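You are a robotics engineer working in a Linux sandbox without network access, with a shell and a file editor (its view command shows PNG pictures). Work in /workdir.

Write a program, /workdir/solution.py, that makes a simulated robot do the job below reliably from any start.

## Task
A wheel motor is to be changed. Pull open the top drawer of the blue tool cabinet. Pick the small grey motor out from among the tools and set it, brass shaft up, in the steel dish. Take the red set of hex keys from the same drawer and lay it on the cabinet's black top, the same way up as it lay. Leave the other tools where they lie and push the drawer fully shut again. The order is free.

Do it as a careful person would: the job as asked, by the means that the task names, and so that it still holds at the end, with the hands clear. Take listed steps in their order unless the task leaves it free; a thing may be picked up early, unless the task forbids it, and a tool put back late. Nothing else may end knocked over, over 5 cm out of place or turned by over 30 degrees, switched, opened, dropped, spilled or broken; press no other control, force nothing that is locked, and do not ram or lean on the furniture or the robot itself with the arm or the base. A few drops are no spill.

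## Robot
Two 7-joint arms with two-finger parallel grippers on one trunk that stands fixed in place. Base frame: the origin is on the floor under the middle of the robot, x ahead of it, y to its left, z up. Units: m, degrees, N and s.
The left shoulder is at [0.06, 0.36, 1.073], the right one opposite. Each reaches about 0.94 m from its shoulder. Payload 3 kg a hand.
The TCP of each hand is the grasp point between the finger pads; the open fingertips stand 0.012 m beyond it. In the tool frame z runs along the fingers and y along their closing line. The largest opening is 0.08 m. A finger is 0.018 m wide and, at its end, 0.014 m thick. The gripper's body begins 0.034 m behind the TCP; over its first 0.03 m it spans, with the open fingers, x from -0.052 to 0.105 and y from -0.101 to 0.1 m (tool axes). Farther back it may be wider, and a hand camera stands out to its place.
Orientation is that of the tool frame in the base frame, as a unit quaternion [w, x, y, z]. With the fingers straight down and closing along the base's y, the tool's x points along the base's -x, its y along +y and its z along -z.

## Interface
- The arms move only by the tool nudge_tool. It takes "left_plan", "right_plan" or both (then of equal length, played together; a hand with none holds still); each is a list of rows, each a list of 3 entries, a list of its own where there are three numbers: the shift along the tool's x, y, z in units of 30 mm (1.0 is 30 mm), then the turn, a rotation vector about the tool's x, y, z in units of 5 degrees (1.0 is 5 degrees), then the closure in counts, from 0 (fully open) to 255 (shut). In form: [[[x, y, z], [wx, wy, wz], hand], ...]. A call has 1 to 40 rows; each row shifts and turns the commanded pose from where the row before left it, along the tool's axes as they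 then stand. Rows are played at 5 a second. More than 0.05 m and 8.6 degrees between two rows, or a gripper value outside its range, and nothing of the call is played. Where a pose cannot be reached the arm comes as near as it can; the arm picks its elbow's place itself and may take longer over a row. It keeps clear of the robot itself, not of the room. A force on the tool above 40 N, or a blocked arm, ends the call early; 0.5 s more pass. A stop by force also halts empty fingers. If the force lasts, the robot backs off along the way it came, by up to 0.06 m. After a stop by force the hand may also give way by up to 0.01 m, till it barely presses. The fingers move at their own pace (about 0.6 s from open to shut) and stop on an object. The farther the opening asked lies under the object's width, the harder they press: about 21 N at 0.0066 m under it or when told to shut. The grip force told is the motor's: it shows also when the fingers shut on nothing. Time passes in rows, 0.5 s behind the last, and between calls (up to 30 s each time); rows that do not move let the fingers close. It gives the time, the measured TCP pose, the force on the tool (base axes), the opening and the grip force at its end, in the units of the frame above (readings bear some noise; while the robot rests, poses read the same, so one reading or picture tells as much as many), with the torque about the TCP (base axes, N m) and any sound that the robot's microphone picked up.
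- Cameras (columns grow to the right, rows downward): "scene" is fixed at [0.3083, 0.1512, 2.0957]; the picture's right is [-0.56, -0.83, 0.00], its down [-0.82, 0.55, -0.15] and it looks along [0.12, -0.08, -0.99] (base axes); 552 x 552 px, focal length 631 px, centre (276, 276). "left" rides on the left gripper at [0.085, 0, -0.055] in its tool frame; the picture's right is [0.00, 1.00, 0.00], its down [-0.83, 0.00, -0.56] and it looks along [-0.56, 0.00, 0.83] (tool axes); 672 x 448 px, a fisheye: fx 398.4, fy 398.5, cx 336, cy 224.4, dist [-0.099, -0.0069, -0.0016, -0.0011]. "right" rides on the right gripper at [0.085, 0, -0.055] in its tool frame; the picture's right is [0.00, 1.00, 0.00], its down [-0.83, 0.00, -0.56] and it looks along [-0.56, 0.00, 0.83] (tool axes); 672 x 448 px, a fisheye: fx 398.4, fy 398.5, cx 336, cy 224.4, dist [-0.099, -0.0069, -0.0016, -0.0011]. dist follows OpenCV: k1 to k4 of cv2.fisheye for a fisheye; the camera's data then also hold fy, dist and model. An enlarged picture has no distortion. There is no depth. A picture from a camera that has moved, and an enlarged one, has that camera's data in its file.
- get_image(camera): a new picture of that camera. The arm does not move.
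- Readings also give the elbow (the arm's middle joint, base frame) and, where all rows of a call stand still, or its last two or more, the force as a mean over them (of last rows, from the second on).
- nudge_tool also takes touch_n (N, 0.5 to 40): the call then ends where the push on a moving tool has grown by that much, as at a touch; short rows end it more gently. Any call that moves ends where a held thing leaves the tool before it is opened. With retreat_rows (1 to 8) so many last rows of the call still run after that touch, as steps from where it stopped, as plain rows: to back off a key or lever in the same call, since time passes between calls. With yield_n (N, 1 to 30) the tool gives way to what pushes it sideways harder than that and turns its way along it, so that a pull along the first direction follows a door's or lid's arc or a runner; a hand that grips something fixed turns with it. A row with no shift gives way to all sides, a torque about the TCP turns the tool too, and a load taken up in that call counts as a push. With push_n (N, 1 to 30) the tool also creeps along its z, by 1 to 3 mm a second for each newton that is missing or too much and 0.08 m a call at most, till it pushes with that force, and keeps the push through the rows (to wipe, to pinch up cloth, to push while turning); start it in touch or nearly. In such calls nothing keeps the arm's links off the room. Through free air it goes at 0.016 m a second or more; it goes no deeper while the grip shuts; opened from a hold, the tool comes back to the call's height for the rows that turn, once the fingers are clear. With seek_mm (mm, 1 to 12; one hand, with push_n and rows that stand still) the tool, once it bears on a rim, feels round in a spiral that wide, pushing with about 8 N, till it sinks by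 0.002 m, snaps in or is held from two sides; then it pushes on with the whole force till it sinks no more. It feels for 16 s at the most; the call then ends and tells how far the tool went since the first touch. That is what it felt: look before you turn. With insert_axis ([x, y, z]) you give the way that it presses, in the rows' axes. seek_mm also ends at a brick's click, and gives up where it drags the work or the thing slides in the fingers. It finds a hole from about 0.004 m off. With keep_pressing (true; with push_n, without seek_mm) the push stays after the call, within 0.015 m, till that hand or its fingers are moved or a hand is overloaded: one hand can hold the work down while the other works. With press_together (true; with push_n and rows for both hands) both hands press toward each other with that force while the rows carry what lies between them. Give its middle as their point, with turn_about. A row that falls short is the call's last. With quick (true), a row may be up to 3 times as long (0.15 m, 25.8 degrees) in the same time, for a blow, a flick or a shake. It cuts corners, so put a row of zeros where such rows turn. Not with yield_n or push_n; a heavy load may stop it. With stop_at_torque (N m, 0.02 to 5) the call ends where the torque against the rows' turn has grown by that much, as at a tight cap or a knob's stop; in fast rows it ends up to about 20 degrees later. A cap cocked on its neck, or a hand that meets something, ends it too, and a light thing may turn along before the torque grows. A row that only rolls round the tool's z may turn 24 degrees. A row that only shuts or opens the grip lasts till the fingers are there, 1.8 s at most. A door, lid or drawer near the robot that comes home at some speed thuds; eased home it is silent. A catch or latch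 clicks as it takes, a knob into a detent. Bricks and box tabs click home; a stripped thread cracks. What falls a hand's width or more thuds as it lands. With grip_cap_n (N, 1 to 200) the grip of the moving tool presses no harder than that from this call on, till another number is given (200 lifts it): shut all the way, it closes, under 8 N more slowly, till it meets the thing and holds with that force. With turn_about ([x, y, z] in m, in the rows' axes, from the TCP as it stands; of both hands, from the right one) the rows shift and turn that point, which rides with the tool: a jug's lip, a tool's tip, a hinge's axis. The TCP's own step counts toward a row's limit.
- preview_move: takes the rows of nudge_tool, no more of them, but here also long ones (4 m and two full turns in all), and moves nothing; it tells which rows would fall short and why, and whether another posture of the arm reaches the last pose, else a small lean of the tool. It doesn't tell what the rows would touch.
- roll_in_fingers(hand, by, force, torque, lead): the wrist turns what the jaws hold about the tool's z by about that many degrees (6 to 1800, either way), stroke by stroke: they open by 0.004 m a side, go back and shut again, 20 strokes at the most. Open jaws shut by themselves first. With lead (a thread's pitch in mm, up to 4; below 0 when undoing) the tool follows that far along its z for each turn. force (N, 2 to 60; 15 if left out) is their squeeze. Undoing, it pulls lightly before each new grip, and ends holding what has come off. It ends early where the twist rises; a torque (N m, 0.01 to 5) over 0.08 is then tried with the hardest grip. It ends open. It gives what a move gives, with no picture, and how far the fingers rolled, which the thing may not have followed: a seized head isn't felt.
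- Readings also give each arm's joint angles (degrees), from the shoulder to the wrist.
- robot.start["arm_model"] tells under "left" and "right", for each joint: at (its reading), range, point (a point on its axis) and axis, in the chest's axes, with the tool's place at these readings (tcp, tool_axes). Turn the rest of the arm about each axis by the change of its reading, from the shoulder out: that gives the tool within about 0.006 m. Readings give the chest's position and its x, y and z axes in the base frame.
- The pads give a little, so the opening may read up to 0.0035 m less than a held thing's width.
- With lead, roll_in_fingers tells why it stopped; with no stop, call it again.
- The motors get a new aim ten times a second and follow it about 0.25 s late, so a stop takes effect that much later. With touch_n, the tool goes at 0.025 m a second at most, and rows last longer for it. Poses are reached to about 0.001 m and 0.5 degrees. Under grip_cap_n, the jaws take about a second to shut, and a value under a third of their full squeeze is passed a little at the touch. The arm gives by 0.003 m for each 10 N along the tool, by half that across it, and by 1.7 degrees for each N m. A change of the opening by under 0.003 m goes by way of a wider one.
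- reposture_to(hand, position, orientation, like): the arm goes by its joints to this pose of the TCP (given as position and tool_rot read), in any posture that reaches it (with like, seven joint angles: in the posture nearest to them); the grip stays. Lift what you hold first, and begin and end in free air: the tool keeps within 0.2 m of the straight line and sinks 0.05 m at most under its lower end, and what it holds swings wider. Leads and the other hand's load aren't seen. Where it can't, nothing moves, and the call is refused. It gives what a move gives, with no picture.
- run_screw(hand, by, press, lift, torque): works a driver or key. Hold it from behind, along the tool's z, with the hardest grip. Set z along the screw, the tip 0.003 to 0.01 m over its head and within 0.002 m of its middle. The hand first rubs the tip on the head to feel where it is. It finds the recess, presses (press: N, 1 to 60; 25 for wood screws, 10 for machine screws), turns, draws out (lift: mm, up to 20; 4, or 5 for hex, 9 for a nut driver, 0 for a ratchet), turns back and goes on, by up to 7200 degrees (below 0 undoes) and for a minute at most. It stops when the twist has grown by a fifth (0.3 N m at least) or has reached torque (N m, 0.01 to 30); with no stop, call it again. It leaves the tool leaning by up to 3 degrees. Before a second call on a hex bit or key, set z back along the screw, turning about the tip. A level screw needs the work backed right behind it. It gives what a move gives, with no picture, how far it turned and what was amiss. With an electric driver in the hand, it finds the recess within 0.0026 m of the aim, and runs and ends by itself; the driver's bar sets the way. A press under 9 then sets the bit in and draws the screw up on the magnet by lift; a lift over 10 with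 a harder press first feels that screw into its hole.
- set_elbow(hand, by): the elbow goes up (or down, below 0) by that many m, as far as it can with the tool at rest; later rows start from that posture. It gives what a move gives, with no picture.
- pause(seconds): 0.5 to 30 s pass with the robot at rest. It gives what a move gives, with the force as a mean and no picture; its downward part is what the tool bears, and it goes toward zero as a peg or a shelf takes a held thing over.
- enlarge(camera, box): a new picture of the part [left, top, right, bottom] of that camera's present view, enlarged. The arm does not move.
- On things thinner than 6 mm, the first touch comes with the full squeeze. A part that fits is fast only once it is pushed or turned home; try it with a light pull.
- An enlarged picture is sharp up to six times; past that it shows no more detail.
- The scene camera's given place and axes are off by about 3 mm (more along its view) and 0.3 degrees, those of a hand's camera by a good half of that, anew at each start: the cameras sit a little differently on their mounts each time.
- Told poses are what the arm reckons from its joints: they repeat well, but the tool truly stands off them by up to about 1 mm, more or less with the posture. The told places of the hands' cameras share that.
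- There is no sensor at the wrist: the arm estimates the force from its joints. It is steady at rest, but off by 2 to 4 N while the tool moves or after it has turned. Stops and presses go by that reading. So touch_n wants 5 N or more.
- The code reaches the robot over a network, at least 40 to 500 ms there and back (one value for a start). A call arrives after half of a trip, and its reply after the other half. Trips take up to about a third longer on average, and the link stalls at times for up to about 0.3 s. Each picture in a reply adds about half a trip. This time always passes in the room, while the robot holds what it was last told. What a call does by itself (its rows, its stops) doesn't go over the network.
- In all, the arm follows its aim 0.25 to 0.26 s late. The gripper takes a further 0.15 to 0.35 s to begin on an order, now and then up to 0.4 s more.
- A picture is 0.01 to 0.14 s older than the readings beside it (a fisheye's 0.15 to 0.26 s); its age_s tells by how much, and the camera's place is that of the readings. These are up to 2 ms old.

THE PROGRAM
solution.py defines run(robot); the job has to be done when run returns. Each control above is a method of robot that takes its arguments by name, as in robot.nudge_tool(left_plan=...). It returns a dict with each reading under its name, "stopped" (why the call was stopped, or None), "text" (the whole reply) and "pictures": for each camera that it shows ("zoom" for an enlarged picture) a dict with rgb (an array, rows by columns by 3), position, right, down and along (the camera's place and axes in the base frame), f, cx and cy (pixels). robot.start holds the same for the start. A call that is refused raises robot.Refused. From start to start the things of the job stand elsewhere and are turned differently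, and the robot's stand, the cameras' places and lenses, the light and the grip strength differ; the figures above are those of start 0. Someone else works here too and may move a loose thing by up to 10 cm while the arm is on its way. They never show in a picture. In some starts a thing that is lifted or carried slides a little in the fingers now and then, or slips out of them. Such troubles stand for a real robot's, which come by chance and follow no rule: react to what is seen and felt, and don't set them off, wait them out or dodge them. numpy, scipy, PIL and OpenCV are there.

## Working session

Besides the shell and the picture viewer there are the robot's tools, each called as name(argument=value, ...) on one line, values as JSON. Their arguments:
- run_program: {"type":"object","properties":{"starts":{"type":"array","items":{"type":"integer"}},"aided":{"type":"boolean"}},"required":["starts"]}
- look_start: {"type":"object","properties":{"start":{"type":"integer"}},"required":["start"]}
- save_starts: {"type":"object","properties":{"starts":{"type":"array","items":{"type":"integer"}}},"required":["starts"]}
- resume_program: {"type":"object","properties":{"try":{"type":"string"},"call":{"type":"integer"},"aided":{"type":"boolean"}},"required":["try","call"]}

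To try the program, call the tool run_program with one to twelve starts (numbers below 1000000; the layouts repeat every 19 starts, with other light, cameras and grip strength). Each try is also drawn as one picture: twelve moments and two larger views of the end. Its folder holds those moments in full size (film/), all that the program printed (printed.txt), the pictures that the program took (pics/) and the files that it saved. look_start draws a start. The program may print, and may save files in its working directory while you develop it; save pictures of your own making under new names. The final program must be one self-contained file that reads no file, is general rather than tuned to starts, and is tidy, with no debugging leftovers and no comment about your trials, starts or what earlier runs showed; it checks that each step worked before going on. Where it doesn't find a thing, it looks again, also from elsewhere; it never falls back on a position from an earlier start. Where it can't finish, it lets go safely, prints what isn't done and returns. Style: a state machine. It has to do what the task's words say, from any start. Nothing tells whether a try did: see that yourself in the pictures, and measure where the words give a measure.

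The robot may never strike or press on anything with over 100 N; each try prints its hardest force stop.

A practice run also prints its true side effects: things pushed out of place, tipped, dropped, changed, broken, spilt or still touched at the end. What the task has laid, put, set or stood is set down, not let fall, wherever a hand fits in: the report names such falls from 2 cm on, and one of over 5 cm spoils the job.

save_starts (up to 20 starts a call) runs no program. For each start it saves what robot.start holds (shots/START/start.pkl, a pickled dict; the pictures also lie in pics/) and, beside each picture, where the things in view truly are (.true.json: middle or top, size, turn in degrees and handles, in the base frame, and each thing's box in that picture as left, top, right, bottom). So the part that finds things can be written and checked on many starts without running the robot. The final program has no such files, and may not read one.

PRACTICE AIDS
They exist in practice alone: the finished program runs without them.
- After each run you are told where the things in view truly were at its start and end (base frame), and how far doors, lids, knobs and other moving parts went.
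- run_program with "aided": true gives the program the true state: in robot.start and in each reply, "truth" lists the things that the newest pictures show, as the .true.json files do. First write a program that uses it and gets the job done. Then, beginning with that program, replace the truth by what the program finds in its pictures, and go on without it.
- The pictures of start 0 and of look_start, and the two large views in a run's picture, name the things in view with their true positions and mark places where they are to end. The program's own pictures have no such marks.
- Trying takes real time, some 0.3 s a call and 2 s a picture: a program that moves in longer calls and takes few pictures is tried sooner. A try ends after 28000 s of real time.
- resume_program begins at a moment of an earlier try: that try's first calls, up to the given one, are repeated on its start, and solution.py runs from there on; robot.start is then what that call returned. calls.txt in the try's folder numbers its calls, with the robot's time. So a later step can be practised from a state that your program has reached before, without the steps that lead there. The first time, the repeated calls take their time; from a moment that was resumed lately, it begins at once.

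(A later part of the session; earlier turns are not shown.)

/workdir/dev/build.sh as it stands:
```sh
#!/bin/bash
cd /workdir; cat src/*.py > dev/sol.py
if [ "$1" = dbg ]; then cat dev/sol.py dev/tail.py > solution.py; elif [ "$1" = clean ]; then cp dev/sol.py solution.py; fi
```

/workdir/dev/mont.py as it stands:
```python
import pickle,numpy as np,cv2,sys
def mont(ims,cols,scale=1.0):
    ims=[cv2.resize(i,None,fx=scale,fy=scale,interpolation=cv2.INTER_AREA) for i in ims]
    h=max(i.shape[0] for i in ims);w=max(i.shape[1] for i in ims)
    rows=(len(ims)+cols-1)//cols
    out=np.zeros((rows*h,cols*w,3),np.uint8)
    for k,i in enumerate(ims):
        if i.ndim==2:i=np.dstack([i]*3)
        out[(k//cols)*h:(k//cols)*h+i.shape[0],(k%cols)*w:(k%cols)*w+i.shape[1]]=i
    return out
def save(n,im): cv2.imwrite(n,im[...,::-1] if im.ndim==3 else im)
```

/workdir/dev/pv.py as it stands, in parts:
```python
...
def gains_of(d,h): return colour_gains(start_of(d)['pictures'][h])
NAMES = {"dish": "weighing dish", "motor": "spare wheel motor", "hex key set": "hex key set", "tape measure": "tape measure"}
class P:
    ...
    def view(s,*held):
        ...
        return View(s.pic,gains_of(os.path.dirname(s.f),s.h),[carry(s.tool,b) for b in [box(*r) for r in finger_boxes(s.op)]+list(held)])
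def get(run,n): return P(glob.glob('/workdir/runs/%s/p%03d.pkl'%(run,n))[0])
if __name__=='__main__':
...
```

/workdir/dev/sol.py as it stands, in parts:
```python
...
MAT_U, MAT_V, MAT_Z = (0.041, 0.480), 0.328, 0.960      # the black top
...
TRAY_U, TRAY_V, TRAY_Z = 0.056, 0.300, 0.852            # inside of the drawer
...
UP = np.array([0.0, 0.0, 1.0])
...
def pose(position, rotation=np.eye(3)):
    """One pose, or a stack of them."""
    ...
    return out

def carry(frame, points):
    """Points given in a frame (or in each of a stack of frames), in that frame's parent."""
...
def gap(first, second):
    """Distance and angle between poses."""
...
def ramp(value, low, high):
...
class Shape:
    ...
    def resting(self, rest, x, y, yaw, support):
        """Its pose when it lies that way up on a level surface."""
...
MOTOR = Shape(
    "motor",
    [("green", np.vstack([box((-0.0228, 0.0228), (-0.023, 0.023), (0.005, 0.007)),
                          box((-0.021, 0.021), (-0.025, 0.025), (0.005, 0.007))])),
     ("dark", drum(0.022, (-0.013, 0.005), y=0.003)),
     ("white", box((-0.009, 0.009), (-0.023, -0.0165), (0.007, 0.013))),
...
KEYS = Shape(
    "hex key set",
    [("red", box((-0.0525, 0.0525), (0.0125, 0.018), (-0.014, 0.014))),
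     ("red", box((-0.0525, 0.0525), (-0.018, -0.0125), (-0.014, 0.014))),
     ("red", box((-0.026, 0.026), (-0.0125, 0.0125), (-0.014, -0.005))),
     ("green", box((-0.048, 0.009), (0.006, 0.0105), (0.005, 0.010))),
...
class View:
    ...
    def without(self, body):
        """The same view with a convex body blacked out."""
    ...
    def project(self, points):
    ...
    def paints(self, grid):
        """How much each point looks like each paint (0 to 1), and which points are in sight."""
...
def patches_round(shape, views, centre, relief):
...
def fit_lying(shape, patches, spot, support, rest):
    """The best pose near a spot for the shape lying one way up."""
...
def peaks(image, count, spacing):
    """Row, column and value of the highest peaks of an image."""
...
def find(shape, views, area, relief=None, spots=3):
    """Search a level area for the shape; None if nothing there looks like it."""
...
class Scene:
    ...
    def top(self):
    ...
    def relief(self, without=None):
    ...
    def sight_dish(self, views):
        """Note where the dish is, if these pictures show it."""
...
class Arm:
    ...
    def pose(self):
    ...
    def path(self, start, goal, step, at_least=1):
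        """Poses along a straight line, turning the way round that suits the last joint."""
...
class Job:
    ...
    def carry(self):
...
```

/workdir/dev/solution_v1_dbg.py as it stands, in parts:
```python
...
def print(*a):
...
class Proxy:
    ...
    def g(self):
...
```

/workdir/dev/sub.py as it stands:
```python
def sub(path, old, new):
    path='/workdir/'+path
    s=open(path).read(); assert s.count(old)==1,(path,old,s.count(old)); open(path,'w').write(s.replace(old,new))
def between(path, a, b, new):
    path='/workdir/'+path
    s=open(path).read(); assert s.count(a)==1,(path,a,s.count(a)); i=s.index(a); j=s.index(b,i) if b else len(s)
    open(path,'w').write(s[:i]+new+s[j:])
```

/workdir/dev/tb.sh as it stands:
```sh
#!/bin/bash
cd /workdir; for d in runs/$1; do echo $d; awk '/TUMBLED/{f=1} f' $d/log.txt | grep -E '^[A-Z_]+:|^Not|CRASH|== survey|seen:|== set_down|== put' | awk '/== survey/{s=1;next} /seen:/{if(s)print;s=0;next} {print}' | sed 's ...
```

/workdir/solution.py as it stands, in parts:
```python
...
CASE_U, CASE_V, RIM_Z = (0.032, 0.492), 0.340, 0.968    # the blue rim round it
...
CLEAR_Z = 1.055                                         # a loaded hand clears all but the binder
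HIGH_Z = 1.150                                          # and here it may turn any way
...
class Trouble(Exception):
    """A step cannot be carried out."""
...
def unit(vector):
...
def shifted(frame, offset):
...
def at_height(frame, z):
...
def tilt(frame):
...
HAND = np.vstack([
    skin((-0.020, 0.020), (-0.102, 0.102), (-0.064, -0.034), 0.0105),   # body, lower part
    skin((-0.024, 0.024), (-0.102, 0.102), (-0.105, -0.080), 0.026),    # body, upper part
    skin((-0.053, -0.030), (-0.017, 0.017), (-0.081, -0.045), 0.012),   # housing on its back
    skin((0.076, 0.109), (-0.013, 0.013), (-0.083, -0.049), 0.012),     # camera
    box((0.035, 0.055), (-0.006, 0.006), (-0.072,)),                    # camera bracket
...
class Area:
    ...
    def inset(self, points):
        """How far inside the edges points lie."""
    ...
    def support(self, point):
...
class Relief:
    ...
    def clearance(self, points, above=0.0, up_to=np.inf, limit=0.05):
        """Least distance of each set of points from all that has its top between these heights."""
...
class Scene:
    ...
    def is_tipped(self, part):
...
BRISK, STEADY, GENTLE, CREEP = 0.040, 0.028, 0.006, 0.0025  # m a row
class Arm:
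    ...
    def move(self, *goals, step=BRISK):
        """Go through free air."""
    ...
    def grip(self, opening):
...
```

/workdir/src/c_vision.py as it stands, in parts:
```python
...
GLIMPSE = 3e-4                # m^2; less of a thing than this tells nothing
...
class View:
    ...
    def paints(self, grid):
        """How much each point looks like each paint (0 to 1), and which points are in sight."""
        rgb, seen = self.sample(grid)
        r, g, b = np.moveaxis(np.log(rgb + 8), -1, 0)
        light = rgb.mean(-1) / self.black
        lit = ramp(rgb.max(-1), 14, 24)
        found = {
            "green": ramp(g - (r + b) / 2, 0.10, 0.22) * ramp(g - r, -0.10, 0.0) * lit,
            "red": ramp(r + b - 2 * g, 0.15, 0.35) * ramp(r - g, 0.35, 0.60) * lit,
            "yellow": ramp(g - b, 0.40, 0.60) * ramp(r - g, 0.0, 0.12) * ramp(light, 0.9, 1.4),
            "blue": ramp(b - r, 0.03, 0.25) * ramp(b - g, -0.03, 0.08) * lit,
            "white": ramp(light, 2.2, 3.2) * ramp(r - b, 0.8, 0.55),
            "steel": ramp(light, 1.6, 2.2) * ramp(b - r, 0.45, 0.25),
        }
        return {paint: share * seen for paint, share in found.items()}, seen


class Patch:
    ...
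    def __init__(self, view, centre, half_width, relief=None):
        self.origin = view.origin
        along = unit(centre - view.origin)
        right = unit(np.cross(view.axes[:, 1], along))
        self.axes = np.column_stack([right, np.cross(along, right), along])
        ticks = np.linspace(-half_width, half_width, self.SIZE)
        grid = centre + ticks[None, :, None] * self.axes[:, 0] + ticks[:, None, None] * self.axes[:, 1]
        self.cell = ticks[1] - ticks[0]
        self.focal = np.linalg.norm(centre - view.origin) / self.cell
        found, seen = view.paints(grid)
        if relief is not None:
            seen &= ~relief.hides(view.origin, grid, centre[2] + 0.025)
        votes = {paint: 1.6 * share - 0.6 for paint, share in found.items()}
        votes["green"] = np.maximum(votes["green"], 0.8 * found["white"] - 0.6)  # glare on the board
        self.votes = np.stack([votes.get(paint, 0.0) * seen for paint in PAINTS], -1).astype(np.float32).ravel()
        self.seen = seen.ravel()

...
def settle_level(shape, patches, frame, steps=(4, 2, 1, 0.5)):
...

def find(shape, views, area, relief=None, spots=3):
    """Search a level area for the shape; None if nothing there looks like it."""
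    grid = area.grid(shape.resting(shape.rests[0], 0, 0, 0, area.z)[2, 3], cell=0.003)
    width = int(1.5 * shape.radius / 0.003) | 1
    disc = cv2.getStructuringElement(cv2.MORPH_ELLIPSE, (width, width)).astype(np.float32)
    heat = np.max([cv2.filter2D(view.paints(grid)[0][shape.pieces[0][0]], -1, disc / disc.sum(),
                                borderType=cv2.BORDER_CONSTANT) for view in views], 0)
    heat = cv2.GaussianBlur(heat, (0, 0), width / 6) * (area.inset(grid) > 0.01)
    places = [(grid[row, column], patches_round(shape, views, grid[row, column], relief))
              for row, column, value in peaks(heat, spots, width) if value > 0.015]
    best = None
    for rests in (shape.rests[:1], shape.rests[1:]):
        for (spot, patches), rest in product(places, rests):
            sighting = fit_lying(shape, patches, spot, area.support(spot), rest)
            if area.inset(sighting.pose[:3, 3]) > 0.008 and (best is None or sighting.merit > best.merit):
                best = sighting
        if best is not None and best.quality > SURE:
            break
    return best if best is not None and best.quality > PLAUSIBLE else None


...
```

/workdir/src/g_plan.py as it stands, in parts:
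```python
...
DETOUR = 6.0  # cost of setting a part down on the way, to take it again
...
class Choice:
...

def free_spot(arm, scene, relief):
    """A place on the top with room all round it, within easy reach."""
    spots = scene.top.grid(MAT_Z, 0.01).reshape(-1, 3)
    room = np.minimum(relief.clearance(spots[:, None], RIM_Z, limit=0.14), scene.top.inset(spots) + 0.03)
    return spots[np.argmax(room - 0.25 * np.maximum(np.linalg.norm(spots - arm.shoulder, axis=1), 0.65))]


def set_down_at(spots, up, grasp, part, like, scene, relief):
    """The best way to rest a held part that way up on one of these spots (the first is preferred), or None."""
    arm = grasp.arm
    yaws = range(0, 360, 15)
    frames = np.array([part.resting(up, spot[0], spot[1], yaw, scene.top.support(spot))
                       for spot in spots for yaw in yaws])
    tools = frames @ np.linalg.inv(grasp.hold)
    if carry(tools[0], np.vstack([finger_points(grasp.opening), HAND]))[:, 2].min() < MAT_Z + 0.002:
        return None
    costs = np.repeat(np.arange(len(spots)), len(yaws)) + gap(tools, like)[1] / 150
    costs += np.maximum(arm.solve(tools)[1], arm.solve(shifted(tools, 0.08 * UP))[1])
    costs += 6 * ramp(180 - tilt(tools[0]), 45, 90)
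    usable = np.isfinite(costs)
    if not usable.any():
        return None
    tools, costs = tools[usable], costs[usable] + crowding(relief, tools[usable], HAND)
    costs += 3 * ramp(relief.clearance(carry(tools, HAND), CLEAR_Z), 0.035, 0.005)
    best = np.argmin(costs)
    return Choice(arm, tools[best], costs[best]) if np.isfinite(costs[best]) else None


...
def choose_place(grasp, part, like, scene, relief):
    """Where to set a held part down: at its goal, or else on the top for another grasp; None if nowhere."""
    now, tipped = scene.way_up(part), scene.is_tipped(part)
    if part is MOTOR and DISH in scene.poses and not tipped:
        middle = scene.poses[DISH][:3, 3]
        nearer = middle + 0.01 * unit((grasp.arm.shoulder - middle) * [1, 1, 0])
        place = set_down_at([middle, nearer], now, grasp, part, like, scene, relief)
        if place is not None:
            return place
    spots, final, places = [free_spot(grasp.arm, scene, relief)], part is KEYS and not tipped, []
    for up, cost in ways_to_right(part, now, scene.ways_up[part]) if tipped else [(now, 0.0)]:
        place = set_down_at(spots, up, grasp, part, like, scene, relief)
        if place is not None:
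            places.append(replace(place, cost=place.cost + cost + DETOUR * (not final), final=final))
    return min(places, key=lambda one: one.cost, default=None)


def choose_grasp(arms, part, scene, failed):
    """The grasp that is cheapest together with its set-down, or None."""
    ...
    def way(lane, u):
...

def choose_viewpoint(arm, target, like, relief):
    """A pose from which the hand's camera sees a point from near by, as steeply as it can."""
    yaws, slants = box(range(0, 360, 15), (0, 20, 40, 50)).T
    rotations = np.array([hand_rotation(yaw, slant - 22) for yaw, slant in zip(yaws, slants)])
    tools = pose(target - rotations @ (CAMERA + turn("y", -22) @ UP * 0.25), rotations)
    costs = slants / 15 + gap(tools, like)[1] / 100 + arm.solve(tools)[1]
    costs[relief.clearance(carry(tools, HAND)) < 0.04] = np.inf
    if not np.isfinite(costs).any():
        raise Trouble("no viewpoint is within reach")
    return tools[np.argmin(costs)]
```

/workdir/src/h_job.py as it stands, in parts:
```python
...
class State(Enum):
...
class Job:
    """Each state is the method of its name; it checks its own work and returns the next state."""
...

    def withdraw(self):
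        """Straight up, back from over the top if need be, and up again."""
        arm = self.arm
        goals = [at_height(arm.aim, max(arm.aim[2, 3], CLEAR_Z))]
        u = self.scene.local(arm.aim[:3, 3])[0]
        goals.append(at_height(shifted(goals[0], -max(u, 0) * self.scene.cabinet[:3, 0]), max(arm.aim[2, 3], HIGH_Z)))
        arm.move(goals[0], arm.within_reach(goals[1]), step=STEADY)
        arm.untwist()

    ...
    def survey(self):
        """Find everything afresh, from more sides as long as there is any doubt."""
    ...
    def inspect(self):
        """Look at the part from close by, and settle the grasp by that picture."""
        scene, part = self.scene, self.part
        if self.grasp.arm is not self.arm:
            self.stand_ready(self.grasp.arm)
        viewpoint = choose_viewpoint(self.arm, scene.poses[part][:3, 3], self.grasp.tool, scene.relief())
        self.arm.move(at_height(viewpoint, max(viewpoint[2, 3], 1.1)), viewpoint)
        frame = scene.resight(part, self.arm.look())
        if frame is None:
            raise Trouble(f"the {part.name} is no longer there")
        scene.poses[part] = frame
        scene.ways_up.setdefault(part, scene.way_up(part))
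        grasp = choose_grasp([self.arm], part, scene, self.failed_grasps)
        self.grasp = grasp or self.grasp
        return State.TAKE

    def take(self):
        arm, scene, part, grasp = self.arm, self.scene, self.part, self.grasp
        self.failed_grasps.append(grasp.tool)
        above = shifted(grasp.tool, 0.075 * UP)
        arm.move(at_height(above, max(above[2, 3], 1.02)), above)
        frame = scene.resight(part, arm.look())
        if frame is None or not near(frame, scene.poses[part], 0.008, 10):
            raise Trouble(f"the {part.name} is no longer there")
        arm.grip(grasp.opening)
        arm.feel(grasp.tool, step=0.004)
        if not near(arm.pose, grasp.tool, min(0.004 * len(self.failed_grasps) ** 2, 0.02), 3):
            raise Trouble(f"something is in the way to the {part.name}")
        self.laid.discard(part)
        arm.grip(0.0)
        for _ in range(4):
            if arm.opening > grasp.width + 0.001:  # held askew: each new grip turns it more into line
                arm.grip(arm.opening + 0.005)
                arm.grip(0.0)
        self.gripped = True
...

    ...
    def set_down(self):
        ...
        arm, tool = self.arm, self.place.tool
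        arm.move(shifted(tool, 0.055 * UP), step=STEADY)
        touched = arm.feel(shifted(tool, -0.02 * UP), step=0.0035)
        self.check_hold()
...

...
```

```bash
cd /workdir && grep -B12 -A3 'passed its limit' runs/020_start27/log.txt | head -18 | cut -c1-175; for r in 27 17 13; do grep -B1 -E 'seen:.*(moto \[(13|7)\.|t0/0 cpu 6|t0/0 \| tape)' runs/020_start$r/log.txt | grep -o '#[0-9]*' | tail -4 | tr '\n' ' '; echo; done
```

```text
    #290 586s nudge l n5 [0.5182, 0.1076, 1.2509] ypr 0 15 0 F [-1.3, 0.8, 0.9] op 0.08 0.1 J [19, -15, 11, 112, -5, 70, 31]  
    #292 get_image {'camera': 'left'}
  seen: dish [-2.  1.] 0 t0/0 | hex  [-2.  1.] -0 t0/0 | moto [13.  0.] -1 t0/0 | tape [-1.  2.] 0 t0/1 cpu 3.8
  cabinet err [ 0.6 -2.3] yaw 0.09 travel 0.3605 0.3606
== choose
  grasp: hex key set left cost 0.5 [0.691 0.241 0.978] w 0.036 op 0.051 hold [0.011 0.    0.006]
== inspect
    #293 594s nudge l n7 [0.6268, 0.2692, 1.1389] ypr -15 18 -0 F [-2.1, 0.4, 1.1] op 0.08 0.0 J [14, -7, -5, 122, 2, 47, -7]  
    #295 get_image {'camera': 'left'}
  seen: dish [-2.  1.] 0 t0/0 | hex  [-2. -1.] -1 t0/0 | moto [13.  0.] -1 t0/0 | tape [-1.  2.] 0 t0/1 cpu 0.4
  grasp: hex key set left cost 0.4 [0.691 0.239 0.978] w 0.036 op 0.051 hold [ 0.011 -0.     0.006]
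== take
    #296 597s nudge l n10 [0.6621, 0.252, 1.0929] ypr -49 2 -0 F [-2.2, 0.2, 2.1] op 0.08 0.2 J [14, 9, -5, 104, 2, 65, -40] STOP stopped in row 7 (left hand): the force on th
TAKE: the left hand did not get there (stopped in row 7 (left hand): the force on the tool passed its limit at 40 N (the readings are from after the stop); the commanded pose 
== recover
    #298 600s nudge l n6 [0.5481, 0.2513, 1.1507] ypr -49 2 0 F [-2.9, 0.9, 0.4] op 0.08 0.1 J [15, -12, -3, 121, 1, 69, -37]  
== survey
#307 #310 #320 #334 
#228 #238 #252 #264 
#83 #86 #366 #420 
```

```bash
cd /workdir && python dev/pv.py 020_start27:292,295 020_start17:252 020_start13:366,414,420; grep -A8 'grasp: hex' runs/020_start27/log.txt | grep -E 'T6' | tail -1 | cut -c1-150
```

```text
    #315 627s nudge l n19 T6 [0.6891, 0.2511, 0.9815] ypr -75 -40 0 F [0.7, -1.1, 1.4] op 0.0508 0.0 J [17, 35, 3, 83, -34, 88, -46]  
```

View /workdir/dev/m.png

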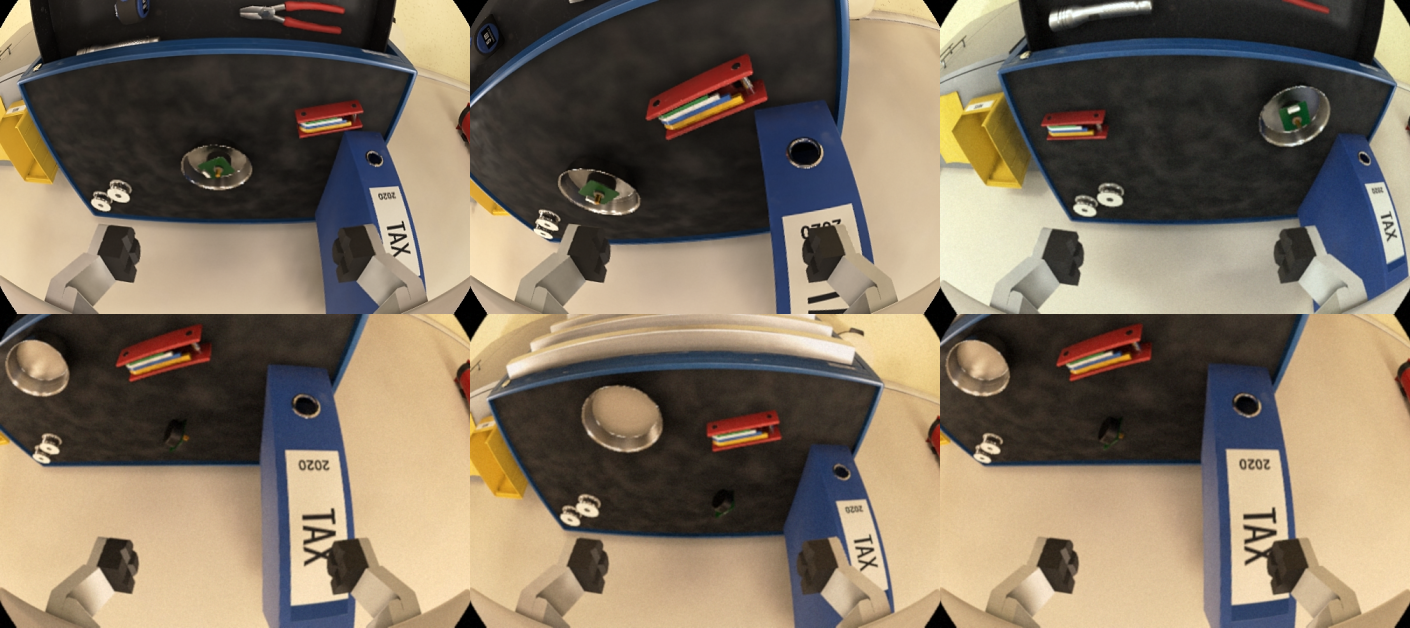

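```bash
cd /workdir && cat > dev/t10.py <<'E'
import sys;sys.path.insert(0,'dev')
from pv import *
for run,ns in(('020_start13',(348,357,366)),('020_start13',(414,417,420))):
    ps=[get(run,n) for n in ns];vs=[p.view() for p in ps];sc=ps[0].scene;t=ps[-1].T['spare wheel motor'];print(t)
    k=find(KEYS,vs,sc.top);vs=[v.without(carry(k.pose,KEYS.corners)) for v in vs]
    pa=patches_round(MOTOR,vs,t['centre'],None)
    print([('%.2f %.1f'%(s.quality,s.score*1e4)) for s in[fit_lying(MOTOR,pa,t['centre'],MAT_Z,r) for r in MOTOR.rests]])
    grid=sc.top.grid(0.973,0.003);width=19;disc=cv2.getStructuringElement(cv2.MORPH_ELLIPSE,(width,width)).astype(np.float32)
    heat=np.max([cv2.filter2D(v.paints(grid)[0]['green'],-1,disc/disc.sum()) for v in vs],0);heat=cv2.GaussianBlur(heat,(0,0),3)
    print([(grid[r,c][:2],round(v,3)) for r,c,v in peaks(heat,3,19)])
    v=vs[2];c=v.project(np.array(t['centre'])).astype(int);w=v.rgb[c[1]-20:c[1]+20,c[0]-20:c[0]+20].reshape(-1,3);g=np.log(w+8);g=g[:,1]-(g[:,0]+g[:,2])/2;print(w[np.argsort(-g)[[5,30,80,150]]].round().tolist())
E
python dev/t10.py
```

```text
{'name': 'spare wheel motor', 'centre': [0.87, 0.151, 0.982], 'size': [0.046, 0.05, 0.026], 'yaw': 54.0, 'tilt': 85, 'foot_top_z': [0.958, 1.006]}
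['-0.28 -8.7', '0.16 2.7', '0.52 6.2', '0.30 5.1', '0.23 2.4', '-0.11 -0.8', '-0.36 -2.9', '-0.09 -1.4', '-0.08 -0.6']
[(array([0.928, 0.175]), 0.459), (array([0.94 , 0.118]), 0.142), (array([0.877, 0.202]), 0.072)]
[[29.0, 34.0, 11.0], [12.0, 18.0, 8.0], [4.0, 7.0, 2.0], [12.0, 17.0, 11.0]]
{'name': 'spare wheel motor', 'centre': [0.863, 0.143, 0.982], 'size': [0.046, 0.05, 0.026], 'yaw': 49.0, 'tilt': 85, 'foot_top_z': [0.958, 1.006]}
['-0.23 -7.0', '0.20 3.3', '0.53 6.5', '0.35 6.2', '0.33 3.5', '-0.33 -2.9', '-0.25 -2.6', '0.01 0.1', '-0.14 -1.1']
[(array([0.919, 0.166]), 0.459), (array([0.928, 0.109]), 0.159), (array([0.865, 0.145]), 0.068)]
[[3.0, 10.0, 1.0], [24.0, 36.0, 17.0], [28.0, 35.0, 18.0], [37.0, 42.0, 25.0]]
```

```bash
cd /workdir && cat > dev/t11.py <<'E'
# motor fits: in dish (top view), and lowest qualities elsewhere
import sys;sys.path.insert(0,'dev')
from pv import *
E=[];Q=[]
for d in sorted(g for a in ('016*','017*','018*') for g in glob.glob('/workdir/runs/'+a)):
    fs=sorted(glob.glob(d+'/p*.pkl'));p=P(fs[-1]);v=p.view();sc=p.scene;sc.sight_dish([v]);t=p.T['spare wheel motor']
    k=find(KEYS,[v],sc.top);s=find(MOTOR,[v.without(carry(k.pose,KEYS.corners))],sc.top);E.append((np.linalg.norm(s.pose[:2,3]-t['centre'][:2])*1000,s.quality))
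    for f in fs[1:]:
        p=P(f);t=p.T.get('spare wheel motor')
        if p.holding or 'spare wheel motor' not in p.now or t['centre'][2]>0.87 or p.tool[2,3]>1.1 or np.linalg.norm(p.tool[:2,3]-t['centre'][:2])>0.1:continue
        fr=MOTOR.resting(UP,*t['centre'][:2],t['yaw'],TRAY_Z);s=settle_level(MOTOR,patches_round(MOTOR,[p.view()],fr[:3,3],p.scene.relief()),fr)
        if s.area>2*GLIMPSE:Q.append((gap(s.pose,fr)[0]*1000,s.quality))
for A in(np.array(E),np.array(Q)):print(len(A),np.sort(A[:,0])[-6:].round(1),np.sort(A[:,1])[:6].round(2))
E
python dev/t11.py; python - <<'E'
import sys;sys.path.insert(0,'dev')
from sub import *
sub('src/c_vision.py','''ramp(g - r, -0.10, 0.0) * lit,''','''ramp(g - r, -0.10, 0.0) * ramp(light, 4.5, 3.5) * lit,''')
E
dev/build.sh; python dev/t11.py; sed -i 's/0.8 \* found\["white"\] - 0.6/0.6 * found["white"] - 0.6/' src/c_vision.py; dev/build.sh; python dev/t11.py
```

```text
33 [13.  13.6 14.1 14.1 14.5 15. ] [0.61 0.65 0.68 0.71 0.72 0.74]
100 [3.2 3.2 3.2 4.  5.  5. ] [0.44 0.59 0.64 0.64 0.71 0.75]
33 [13.  13.6 14.1 14.1 14.5 15. ] [0.61 0.65 0.68 0.71 0.72 0.74]
100 [3.2 3.2 3.2 4.  5.  5. ] [0.44 0.59 0.64 0.64 0.71 0.75]
33 [13.6 14.1 14.1 14.5 15.  15. ] [0.59 0.63 0.64 0.67 0.79 0.79]
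100 [3.2 3.2 3.2 4.  5.  5. ] [0.43 0.56 0.61 0.61 0.7  0.75]
```

```bash
cd /workdir && sed -i 's/0.6 \* found\["white"\] - 0.6/0.8 * found["white"] - 0.6/' src/c_vision.py; dev/build.sh; cat > dev/t12.py <<'E'
import sys;sys.path.insert(0,'dev')
from pv import *
ims=[]
for d in sorted(g for a in ('016*','017*') for g in glob.glob('/workdir/runs/'+a)):
    fs=sorted(glob.glob(d+'/p*.pkl'));p=P(fs[-1]);v=p.view();sc=p.scene;sc.sight_dish([v]);t=p.T['spare wheel motor']
    k=find(KEYS,[v],sc.top);s=find(MOTOR,[v.without(carry(k.pose,KEYS.corners))],sc.top);e=(s.pose[:3,3]-t['centre'])*1000
    if np.linalg.norm(e)<7:continue
    print(d[-11:],e.round(),round(s.quality,2))
    c=v.project(np.array(t['centre']));im=cv2.resize(cv2.getRectSubPix(p.pic['rgb'],(100,100),tuple(map(float,c))),(300,300),interpolation=cv2.INTER_CUBIC)
    for paint,span in MOTOR.spans: cv2.polylines(im,[cv2.convexHull(((v.project(carry(s.pose,MOTOR.corners[span]))-c+50)*3).astype(np.int32))],True,(255,0,255),1)
    ims.append(im)
save('dev/m.png',mont(ims[:5],5))
E
python dev/t12.py
```

```text
016_start10 [ 12.  -1. -11.] 0.84
016_start11 [ 13.   7. -11.] 0.83
016_start14 [ 15.   0. -11.] 0.9
016_start15 [ 11.  -3. -11.] 0.72
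016_start16 [  9.   2. -11.] 0.86
016_start17 [  7.   7. -11.] 0.86
017_start23 [ 5. -7.  0.] 0.71
017_start24 [ 11.   5. -11.] 0.86
017_start25 [ 13.   6. -11.] 0.9
017_start30 [ 14.   4. -11.] 0.86
```

View /workdir/dev/m.png

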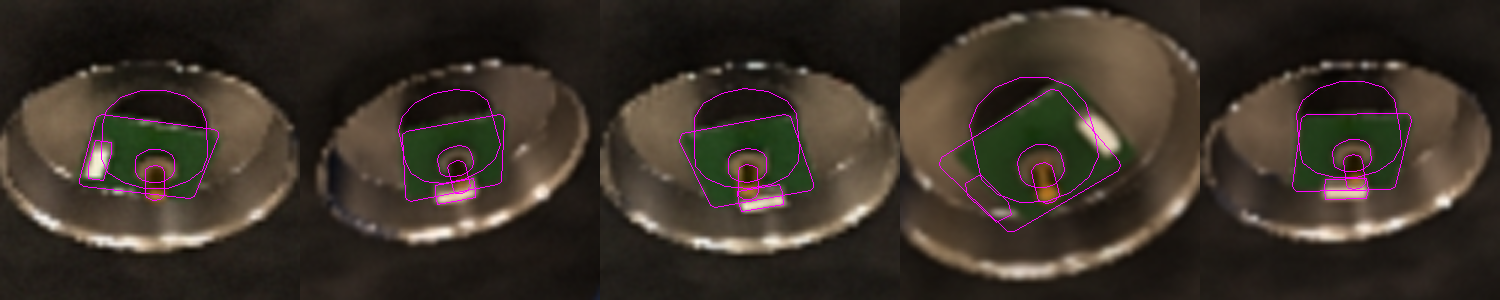

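```bash
cd /workdir && python - <<'E'
import sys;sys.path.insert(0,'dev')
from sub import *
sub('src/c_vision.py','def find(shape, views, area, relief=None, spots=3):','def find(shape, views, area, relief=None):')
sub('src/c_vision.py','peaks(heat, spots, width)','peaks(heat, min(2 + len(views), 5), width)')
sub('src/c_vision.py','''            if area.inset(sighting.pose[:3, 3]) > 0.008 and (best is None or sighting.merit > best.merit):
                best = sighting
''','''            middle = sighting.pose[:3, 3]
            possible = area.inset(middle) > 0.008 and area.support(middle) == area.support(spot)
            if possible and (best is None or sighting.merit > best.merit):
                best = sighting
''')
between('src/g_plan.py','def free_spot(','def set_down_at','''def free_spot(arm, scene, relief):
    """A place on the front half of the top, with room all round it and in easy reach; and its cost."""
    spots = replace(scene.top, us=(0.10, 0.22)).grid(MAT_Z, 0.01).reshape(-1, 3)
    room = np.min([relief.clearance(spots[:, None], RIM_Z, limit=0.12), scene.top.inset(spots) + 0.03,
                   relief.clearance(spots[:, None], CLEAR_Z, limit=0.2) - 0.04], 0)
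    costs = 25 * (0.12 - room) + ramp(np.linalg.norm(spots - arm.shoulder, axis=1), 0.65, 0.85)
    return spots[np.argmin(costs)], costs.min()


''')
sub('src/g_plan.py','''    spots, final, places = [free_spot(grasp.arm, scene, relief)], part is KEYS and not tipped, []
''','''    spot, spot_cost = free_spot(grasp.arm, scene, relief)
    final, places = part is KEYS and not tipped, []
''')
sub('src/g_plan.py','set_down_at(spots, up, grasp, part, like, scene, relief)\n        if','set_down_at([spot], up, grasp, part, like, scene, relief)\n        if')
sub('src/g_plan.py','cost=place.cost + cost + DETOUR','cost=place.cost + spot_cost + cost + DETOUR')
sub('src/g_plan.py','''def choose_viewpoint(''','''def way_round(arm, goal, scene, relief):
    """Poses that lead to a goal, drawing back to turn the hand where tall things are in its way."""
    def room(poses):
        return relief.clearance(carry(np.array(poses), HAND), HIGH_Z).min()

    wanted = min(room([arm.aim, goal]), 0.02) - 0.002
    for back, aside in product((0.0, 0.04, 0.08, 0.12, 0.16), (0.0, -1.0, 1.0)):
        offset = scene.cabinet[:3, :3] @ [-back, aside * back, 0.0]
        stops = [arm.aim, shifted(arm.aim, offset), shifted(goal, offset), goal] if back else [arm.aim, goal]
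        if all(room(arm.path(start, end, 0.015)) >= wanted for start, end in zip(stops, stops[1:])):
            return stops[1:]
    raise Trouble("something tall is in the way")


def choose_viewpoint(''')
sub('src/h_job.py','''    def withdraw(self):''','''    def come_down_to(self, goal, height):
        """Go over a pose at that height or more, then down to it."""
        over = at_height(goal, max(goal[2, 3], height))
        self.arm.move(*way_round(self.arm, over, self.scene, self.scene.relief()), goal)

    def withdraw(self):''')
sub('src/h_job.py','''        self.arm.move(at_height(viewpoint, max(viewpoint[2, 3], 1.1)), viewpoint)
''','''        self.come_down_to(viewpoint, 1.1)
''')
sub('src/h_job.py','''        above = shifted(grasp.tool, 0.075 * UP)
        arm.move(at_height(above, max(above[2, 3], 1.02)), above)
''','''        self.come_down_to(shifted(grasp.tool, 0.075 * UP), 1.02)
''')
sub('src/h_job.py','''        arm.move(shifted(tool, 0.055 * UP), step=STEADY)
''','''        self.come_down_to(shifted(tool, 0.055 * UP), CLEAR_Z)
''')
E
cat > dev/tumble.py <<'E'

# ---- dev only: tip the parts gently with the program's own means, then let the job go on
_open = Job.open_drawer
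def open_and_tumble(job):
    global ways_to_right
    r = _open(job); rng = np.random.default_rng(int(job.robot.start["left_position"][0] * 1e4)); sc = job.scene; real = ways_to_right
    ways_to_right = lambda part, now, wanted: [w for k, w in enumerate(real(part, now, wanted)) if k not in (1, 2)]
    for part in TIP:
        want = unit(part.rests[rng.choice([1, 2, 3, 4] if part is MOTOR else [1, 2, 3])]); sc.ways_up[part] = want
        for k in range(4):
            try:
                job.survey()
                if not sc.is_tipped(part) or (part is MOTOR and tilt(sc.poses[part]) > 40): break
                job.part, job.grasp = part, choose_grasp(job.arms, part, sc, [])
                s = State.INSPECT
                while s is not State.SURVEY: s = getattr(job, s.name.lower())()
            except Trouble as t: print("TUMBLE:", t); job.gripped = False; job.arm.grip(0.08); job.withdraw()
        sc.ways_up[part] = UP
    ways_to_right = real
    print("TUMBLED:")
    return r
Job.open_drawer = open_and_tumble
TIP = (KEYS, MOTOR)
E
dev/build.sh dbg; cat dev/tumble.py >> solution.py
```

```text
(no output)
```

run_program(starts=[13,15,25,27], aided=true)

```text
start 13: the program ran to its end; ended at 1204 s after 527 calls; force stops 0; side effects: none; picture: runs/021_start13/film.png
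truly, at the start (base frame, m): top tool cabinet drawer middle [0.711, 0.05, 0.872], slid to 0.0 (shut 0.0, open 0.375); weigh dish top [0.653, -0.006, 0.971], turned -19.0 degrees; tool cabinet top top [0.81, 0.05, 0.96], turned -90.0 degrees; weighing dish middle [0.653, -0.006, 0.977], turned -19.0 degrees; ring binder middle [0.87, 0.33, 1.119], turned -90.0 degrees; second tool cabinet drawer middle [0.711, 0.05, 0.779], slid to 0.0 (shut 0.0, open 0.375); solder reel middle [0.9, -0.15, 0.972], turned 180.0 degrees
truly, at the end (base frame, m): top tool cabinet drawer middle [0.711, 0.05, 0.872], slid to -0.0 (shut 0.0, open 0.375); spare wheel motor middle [0.653, -0.008, 0.984], turned -90.0 degrees; weigh dish top [0.653, -0.006, 0.971], turned -19.0 degrees; hex key set middle [0.677, 0.148, 0.974], turned -120.0 degrees; tool cabinet top top [0.81, 0.05, 0.96], turned -90.0 degrees
truly, parts that move: top tool cabinet drawer slides from 0 (shut) to 375 (open) mm: 0 at the start, 0 to 360 on the way, -0 at the end; second tool cabinet drawer slides from 0 (shut) to 375 (open) mm: 0 at the start, 0 to 0 on the way, 0 at the end; third tool cabinet drawer slides from 0 (shut) to 375 (open) mm: 0 at the start, 0 to 0 on the way, 0 at the end; fourth tool cabinet drawer slides from 0 (shut) to 375 (open) mm: 0 at the start, 0 to 0 on the way, 0 at the end; motor shaft turns from 0 (shut) to 360 (open) degrees: 0 at the start, 0 to 0 on the way, 0 at the end

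start 15: the program ran to its end; ended at 1592 s after 685 calls; force stops 0; side effects: hex key set tipped; picture: runs/021_start15/film.png
truly, at the start (base frame, m): top tool cabinet drawer middle [0.711, 0.0, 0.872], slid to 0.0 (shut 0.0, open 0.375); weigh dish top [0.679, 0.047, 0.971], turned 71.0 degrees; tool cabinet top top [0.81, 0.0, 0.96], turned -90.0 degrees; weighing dish middle [0.679, 0.047, 0.977], turned 71.0 degrees; ring binder middle [0.87, 0.28, 1.119], turned -90.0 degrees
truly, at the end (base frame, m): top tool cabinet drawer middle [0.711, 0.0, 0.872], slid to -0.0 (shut 0.0, open 0.375); spare wheel motor middle [0.679, 0.047, 0.984], turned -30.0 degrees; weigh dish top [0.679, 0.047, 0.971], turned 71.0 degrees; hex key set middle [0.688, -0.239, 0.978], turned -105.0 degrees; tool cabinet top top [0.81, 0.0, 0.96], turned -90.0 degrees
truly, parts that move: top tool cabinet drawer slides from 0 (shut) to 375 (open) mm: 0 at the start, 0 to 360.8 on the way, -0 at the end; second tool cabinet drawer slides from 0 (shut) to 375 (open) mm: 0 at the start, 0 to 0 on the way, 0 at the end; third tool cabinet drawer slides from 0 (shut) to 375 (open) mm: 0 at the start, 0 to 0 on the way, 0 at the end; fourth tool cabinet drawer slides from 0 (shut) to 375 (open) mm: 0 at the start, 0 to 0 on the way, 0 at the end; motor shaft turns from 0 (shut) to 360 (open) degrees: 0 at the start, 0 to 0 on the way, 0 at the end

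start 25: the program ran to its end; ended at 653 s after 311 calls; force stops 0; side effects: hex key set tipped; motor tipped; picture: runs/021_start25/film.png
truly, at the start (base frame, m): top tool cabinet drawer middle [0.761, 0.0, 0.872], slid to 0.0 (shut 0.0, open 0.375); weigh dish top [0.848, 0.097, 0.971], turned 94.0 degrees; tool cabinet top top [0.86, 0.0, 0.96], turned -90.0 degrees; weighing dish middle [0.848, 0.097, 0.977], turned 94.0 degrees; ring binder middle [0.92, 0.28, 1.119], turned -90.0 degrees
truly, at the end (base frame, m): top tool cabinet drawer middle [0.401, 0.0, 0.872], slid to 0.3607 (shut 0.0, open 0.375); spare wheel motor middle [0.729, -0.041, 0.982], turned -104.0 degrees; weigh dish top [0.848, 0.097, 0.971], turned 94.0 degrees; hex key set middle [0.728, -0.24, 1.012], turned -155.0 degrees; tool cabinet top top [0.86, 0.0, 0.96], turned -90.0 degrees; ring binder middle [0.92, 0.28, 1.119], turned -90.0 degrees; motor shaft middle [0.737, -0.025, 0.984], turned to 0.0 degrees (shut 0.0, open 360.0); weighing dish middle [0.848, 0.097, 0.977], turned 94.0 degrees; pliers middle [0.609, 0.149, 0.86], turned -90.0 degrees; flat screwdriver middle [0.516, 0.15, 0.867], turned -90.0 degrees; cross screwdriver middle [0.456, 0.15, 0.867], turned -90.0 degrees; tape measure middle [0.576, -0.1, 0.886], turned 180.0 degrees
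truly, parts that move: top tool cabinet drawer slides from 0 (shut) to 375 (open) mm: 0 at the start, 0 to 360.7 on the way, 360.7 at the end; second tool cabinet drawer slides from 0 (shut) to 375 (open) mm: 0 at the start, 0 to 0 on the way, 0 at the end; third tool cabinet drawer slides from 0 (shut) to 375 (open) mm: 0 at the start, 0 to 0 on the way, 0 at the end; fourth tool cabinet drawer slides from 0 (shut) to 375 (open) mm: 0 at the start, 0 to 0 on the way, 0 at the end; motor shaft turns from 0 (shut) to 360 (open) degrees: -0 at the start, -0 to -0 on the way, 0 at the end
CRASH

start 27: the program ran to its end; ended at 1206 s after 533 calls; force stops 0; side effects: none; picture: runs/021_start27/film.png
truly, at the start (base frame, m): top tool cabinet drawer middle [0.711, 0.05, 0.872], slid to 0.0 (shut 0.0, open 0.375); weigh dish top [0.791, 0.074, 0.971], turned -172.0 degrees; tool cabinet top top [0.81, 0.05, 0.96], turned -90.0 degrees; weighing dish middle [0.791, 0.074, 0.977], turned -172.0 degrees; ring binder middle [0.87, 0.33, 1.119], turned -90.0 degrees; second tool cabinet drawer middle [0.711, 0.05, 0.779], slid to 0.0 (shut 0.0, open 0.375); solder reel middle [0.9, -0.15, 0.972], turned 180.0 degrees; solder reel middle [0.95, -0.22, 0.972], turned 180.0 degrees; parts bin middle [0.845, -0.5, 0.862], turned -90.0 degrees; nut middle [0.802, -0.516, 0.807], turned -5.0 degrees
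truly, at the end (base frame, m): top tool cabinet drawer middle [0.711, 0.05, 0.872], slid to -0.0 (shut 0.0, open 0.375); spare wheel motor middle [0.791, 0.072, 0.984], turned 74.0 degrees; weigh dish top [0.791, 0.074, 0.971], turned -172.0 degrees; hex key set middle [0.66, -0.212, 0.974], turned 105.0 degrees; tool cabinet top top [0.81, 0.05, 0.96], turned -90.0 degrees
truly, parts that move: top tool cabinet drawer slides from 0 (shut) to 375 (open) mm: 0 at the start, 0 to 360.8 on the way, -0 at the end; second tool cabinet drawer slides from 0 (shut) to 375 (open) mm: 0 at the start, 0 to 0 on the way, 0 at the end; third tool cabinet drawer slides from 0 (shut) to 375 (open) mm: 0 at the start, 0 to 0 on the way, 0 at the end; fourth tool cabinet drawer slides from 0 (shut) to 375 (open) mm: 0 at the start, 0 to 0 on the way, 0 at the end; motor shaft turns from 0 (shut) to 360 (open) degrees: 0 at the start, 0 to 0 on the way, 0 at the end
```

```bash
cd /workdir; grep -c CRASH runs/021*/log.txt; dev/tb.sh '021*' 16
```

```text
runs/021_start13/log.txt:0
runs/021_start15/log.txt:0
runs/021_start25/log.txt:1
runs/021_start27/log.txt:0
runs/021_start13
TUMBLED:
 seen: hex [ 0. -2.] -1 t90/90 | moto [ 0. -1.] 0 t87/85 
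== set_down
 seen: hex [ 1. -2.] 157 t90/90 | moto [-0. -3.] 0 t87/85 
== set_down
 seen: hex [-0. -3.] 0 t0/0 | moto [ 0. -3.] 0 t87/85 
TAKE: the hex key set is no longer there
 seen: hex [-1. -3.] 0 t0/0 | moto [ 0. -3.] 0 t87/85 
== set_down
 seen: hex [ 0. -2.] 0 t0/0 | moto [ 0. -3.] 0 t87/85 
== set_down
 seen: hex [-0. -2.] -1 t0/0 | moto [-1. 0.] -1 t0/0 
== set_down
 seen: hex [-0. -2.] -1 t0/0 | moto [1. 2.] -89 t0/0 
 seen: hex [-0. -2.] -1 t0/0 | moto [1. 2.] -88 t0/0 cpu 0.5
runs/021_start15
TUMBLED:
 seen: hex [3. 2.] 1 t0/90 | moto [ 1. -0.] -0 t87/85 
INSPECT: the hex key set is no longer there
 seen: hex [3. 1.] 1 t0/90 | moto [ 3. -25.] -50 t0/85 
INSPECT: the hex key set is no longer there
 seen: hex [3. 4.] -0 t0/90 | moto [ 1. -0.] 0 t87/85 
INSPECT: the hex key set is no longer there
 seen: hex [3. 4.] -0 t0/90 | moto [1. 0.] 0 t87/85 
INSPECT: the hex key set is no longer there
 seen: hex [4. 3.] 0 t0/90 | moto [0. 0.] 1 t87/85 
INSPECT: the hex key set is no longer there
 seen: hex [3. 2.] 1 t0/90 | moto [ 0. -0.] -0 t87/85 
INSPECT: the hex key set is no longer there
 seen: hex [3. 1.] -0 t0/90 | moto [ 1. -0.] -0 t87/85 
INSPECT: the hex key set is no longer there
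 seen: hex [3. 1.] 0 t0/90 | moto [ 1. -1.] -0 t87/85 
runs/021_start25
runs/021_start27
TUMBLED:
 seen: hex [ 5. -5.] 139 t90/90 | moto [-2. 1.] 1 t0/0 
INSPECT: the hex key set is no longer there
 seen: hex [-0. -1.] 62 t90/90 | moto [-1. -1.] -1 t0/0 
== set_down
 seen: hex [-2. -1.] -1 t0/0 | moto [-3. -0.] 0 t0/0 
== set_down
 seen: hex [-1. -3.] -1 t0/0 | moto [-3. -0.] 0 t0/0 
== set_down
 seen: hex [-1. -1.] -1 t0/0 | moto [-1. 2.] -0 t0/0 
 seen: hex [-1. -3.] -0 t0/0 | moto [-3. -1.] 1 t0/0 cpu 0.5
```

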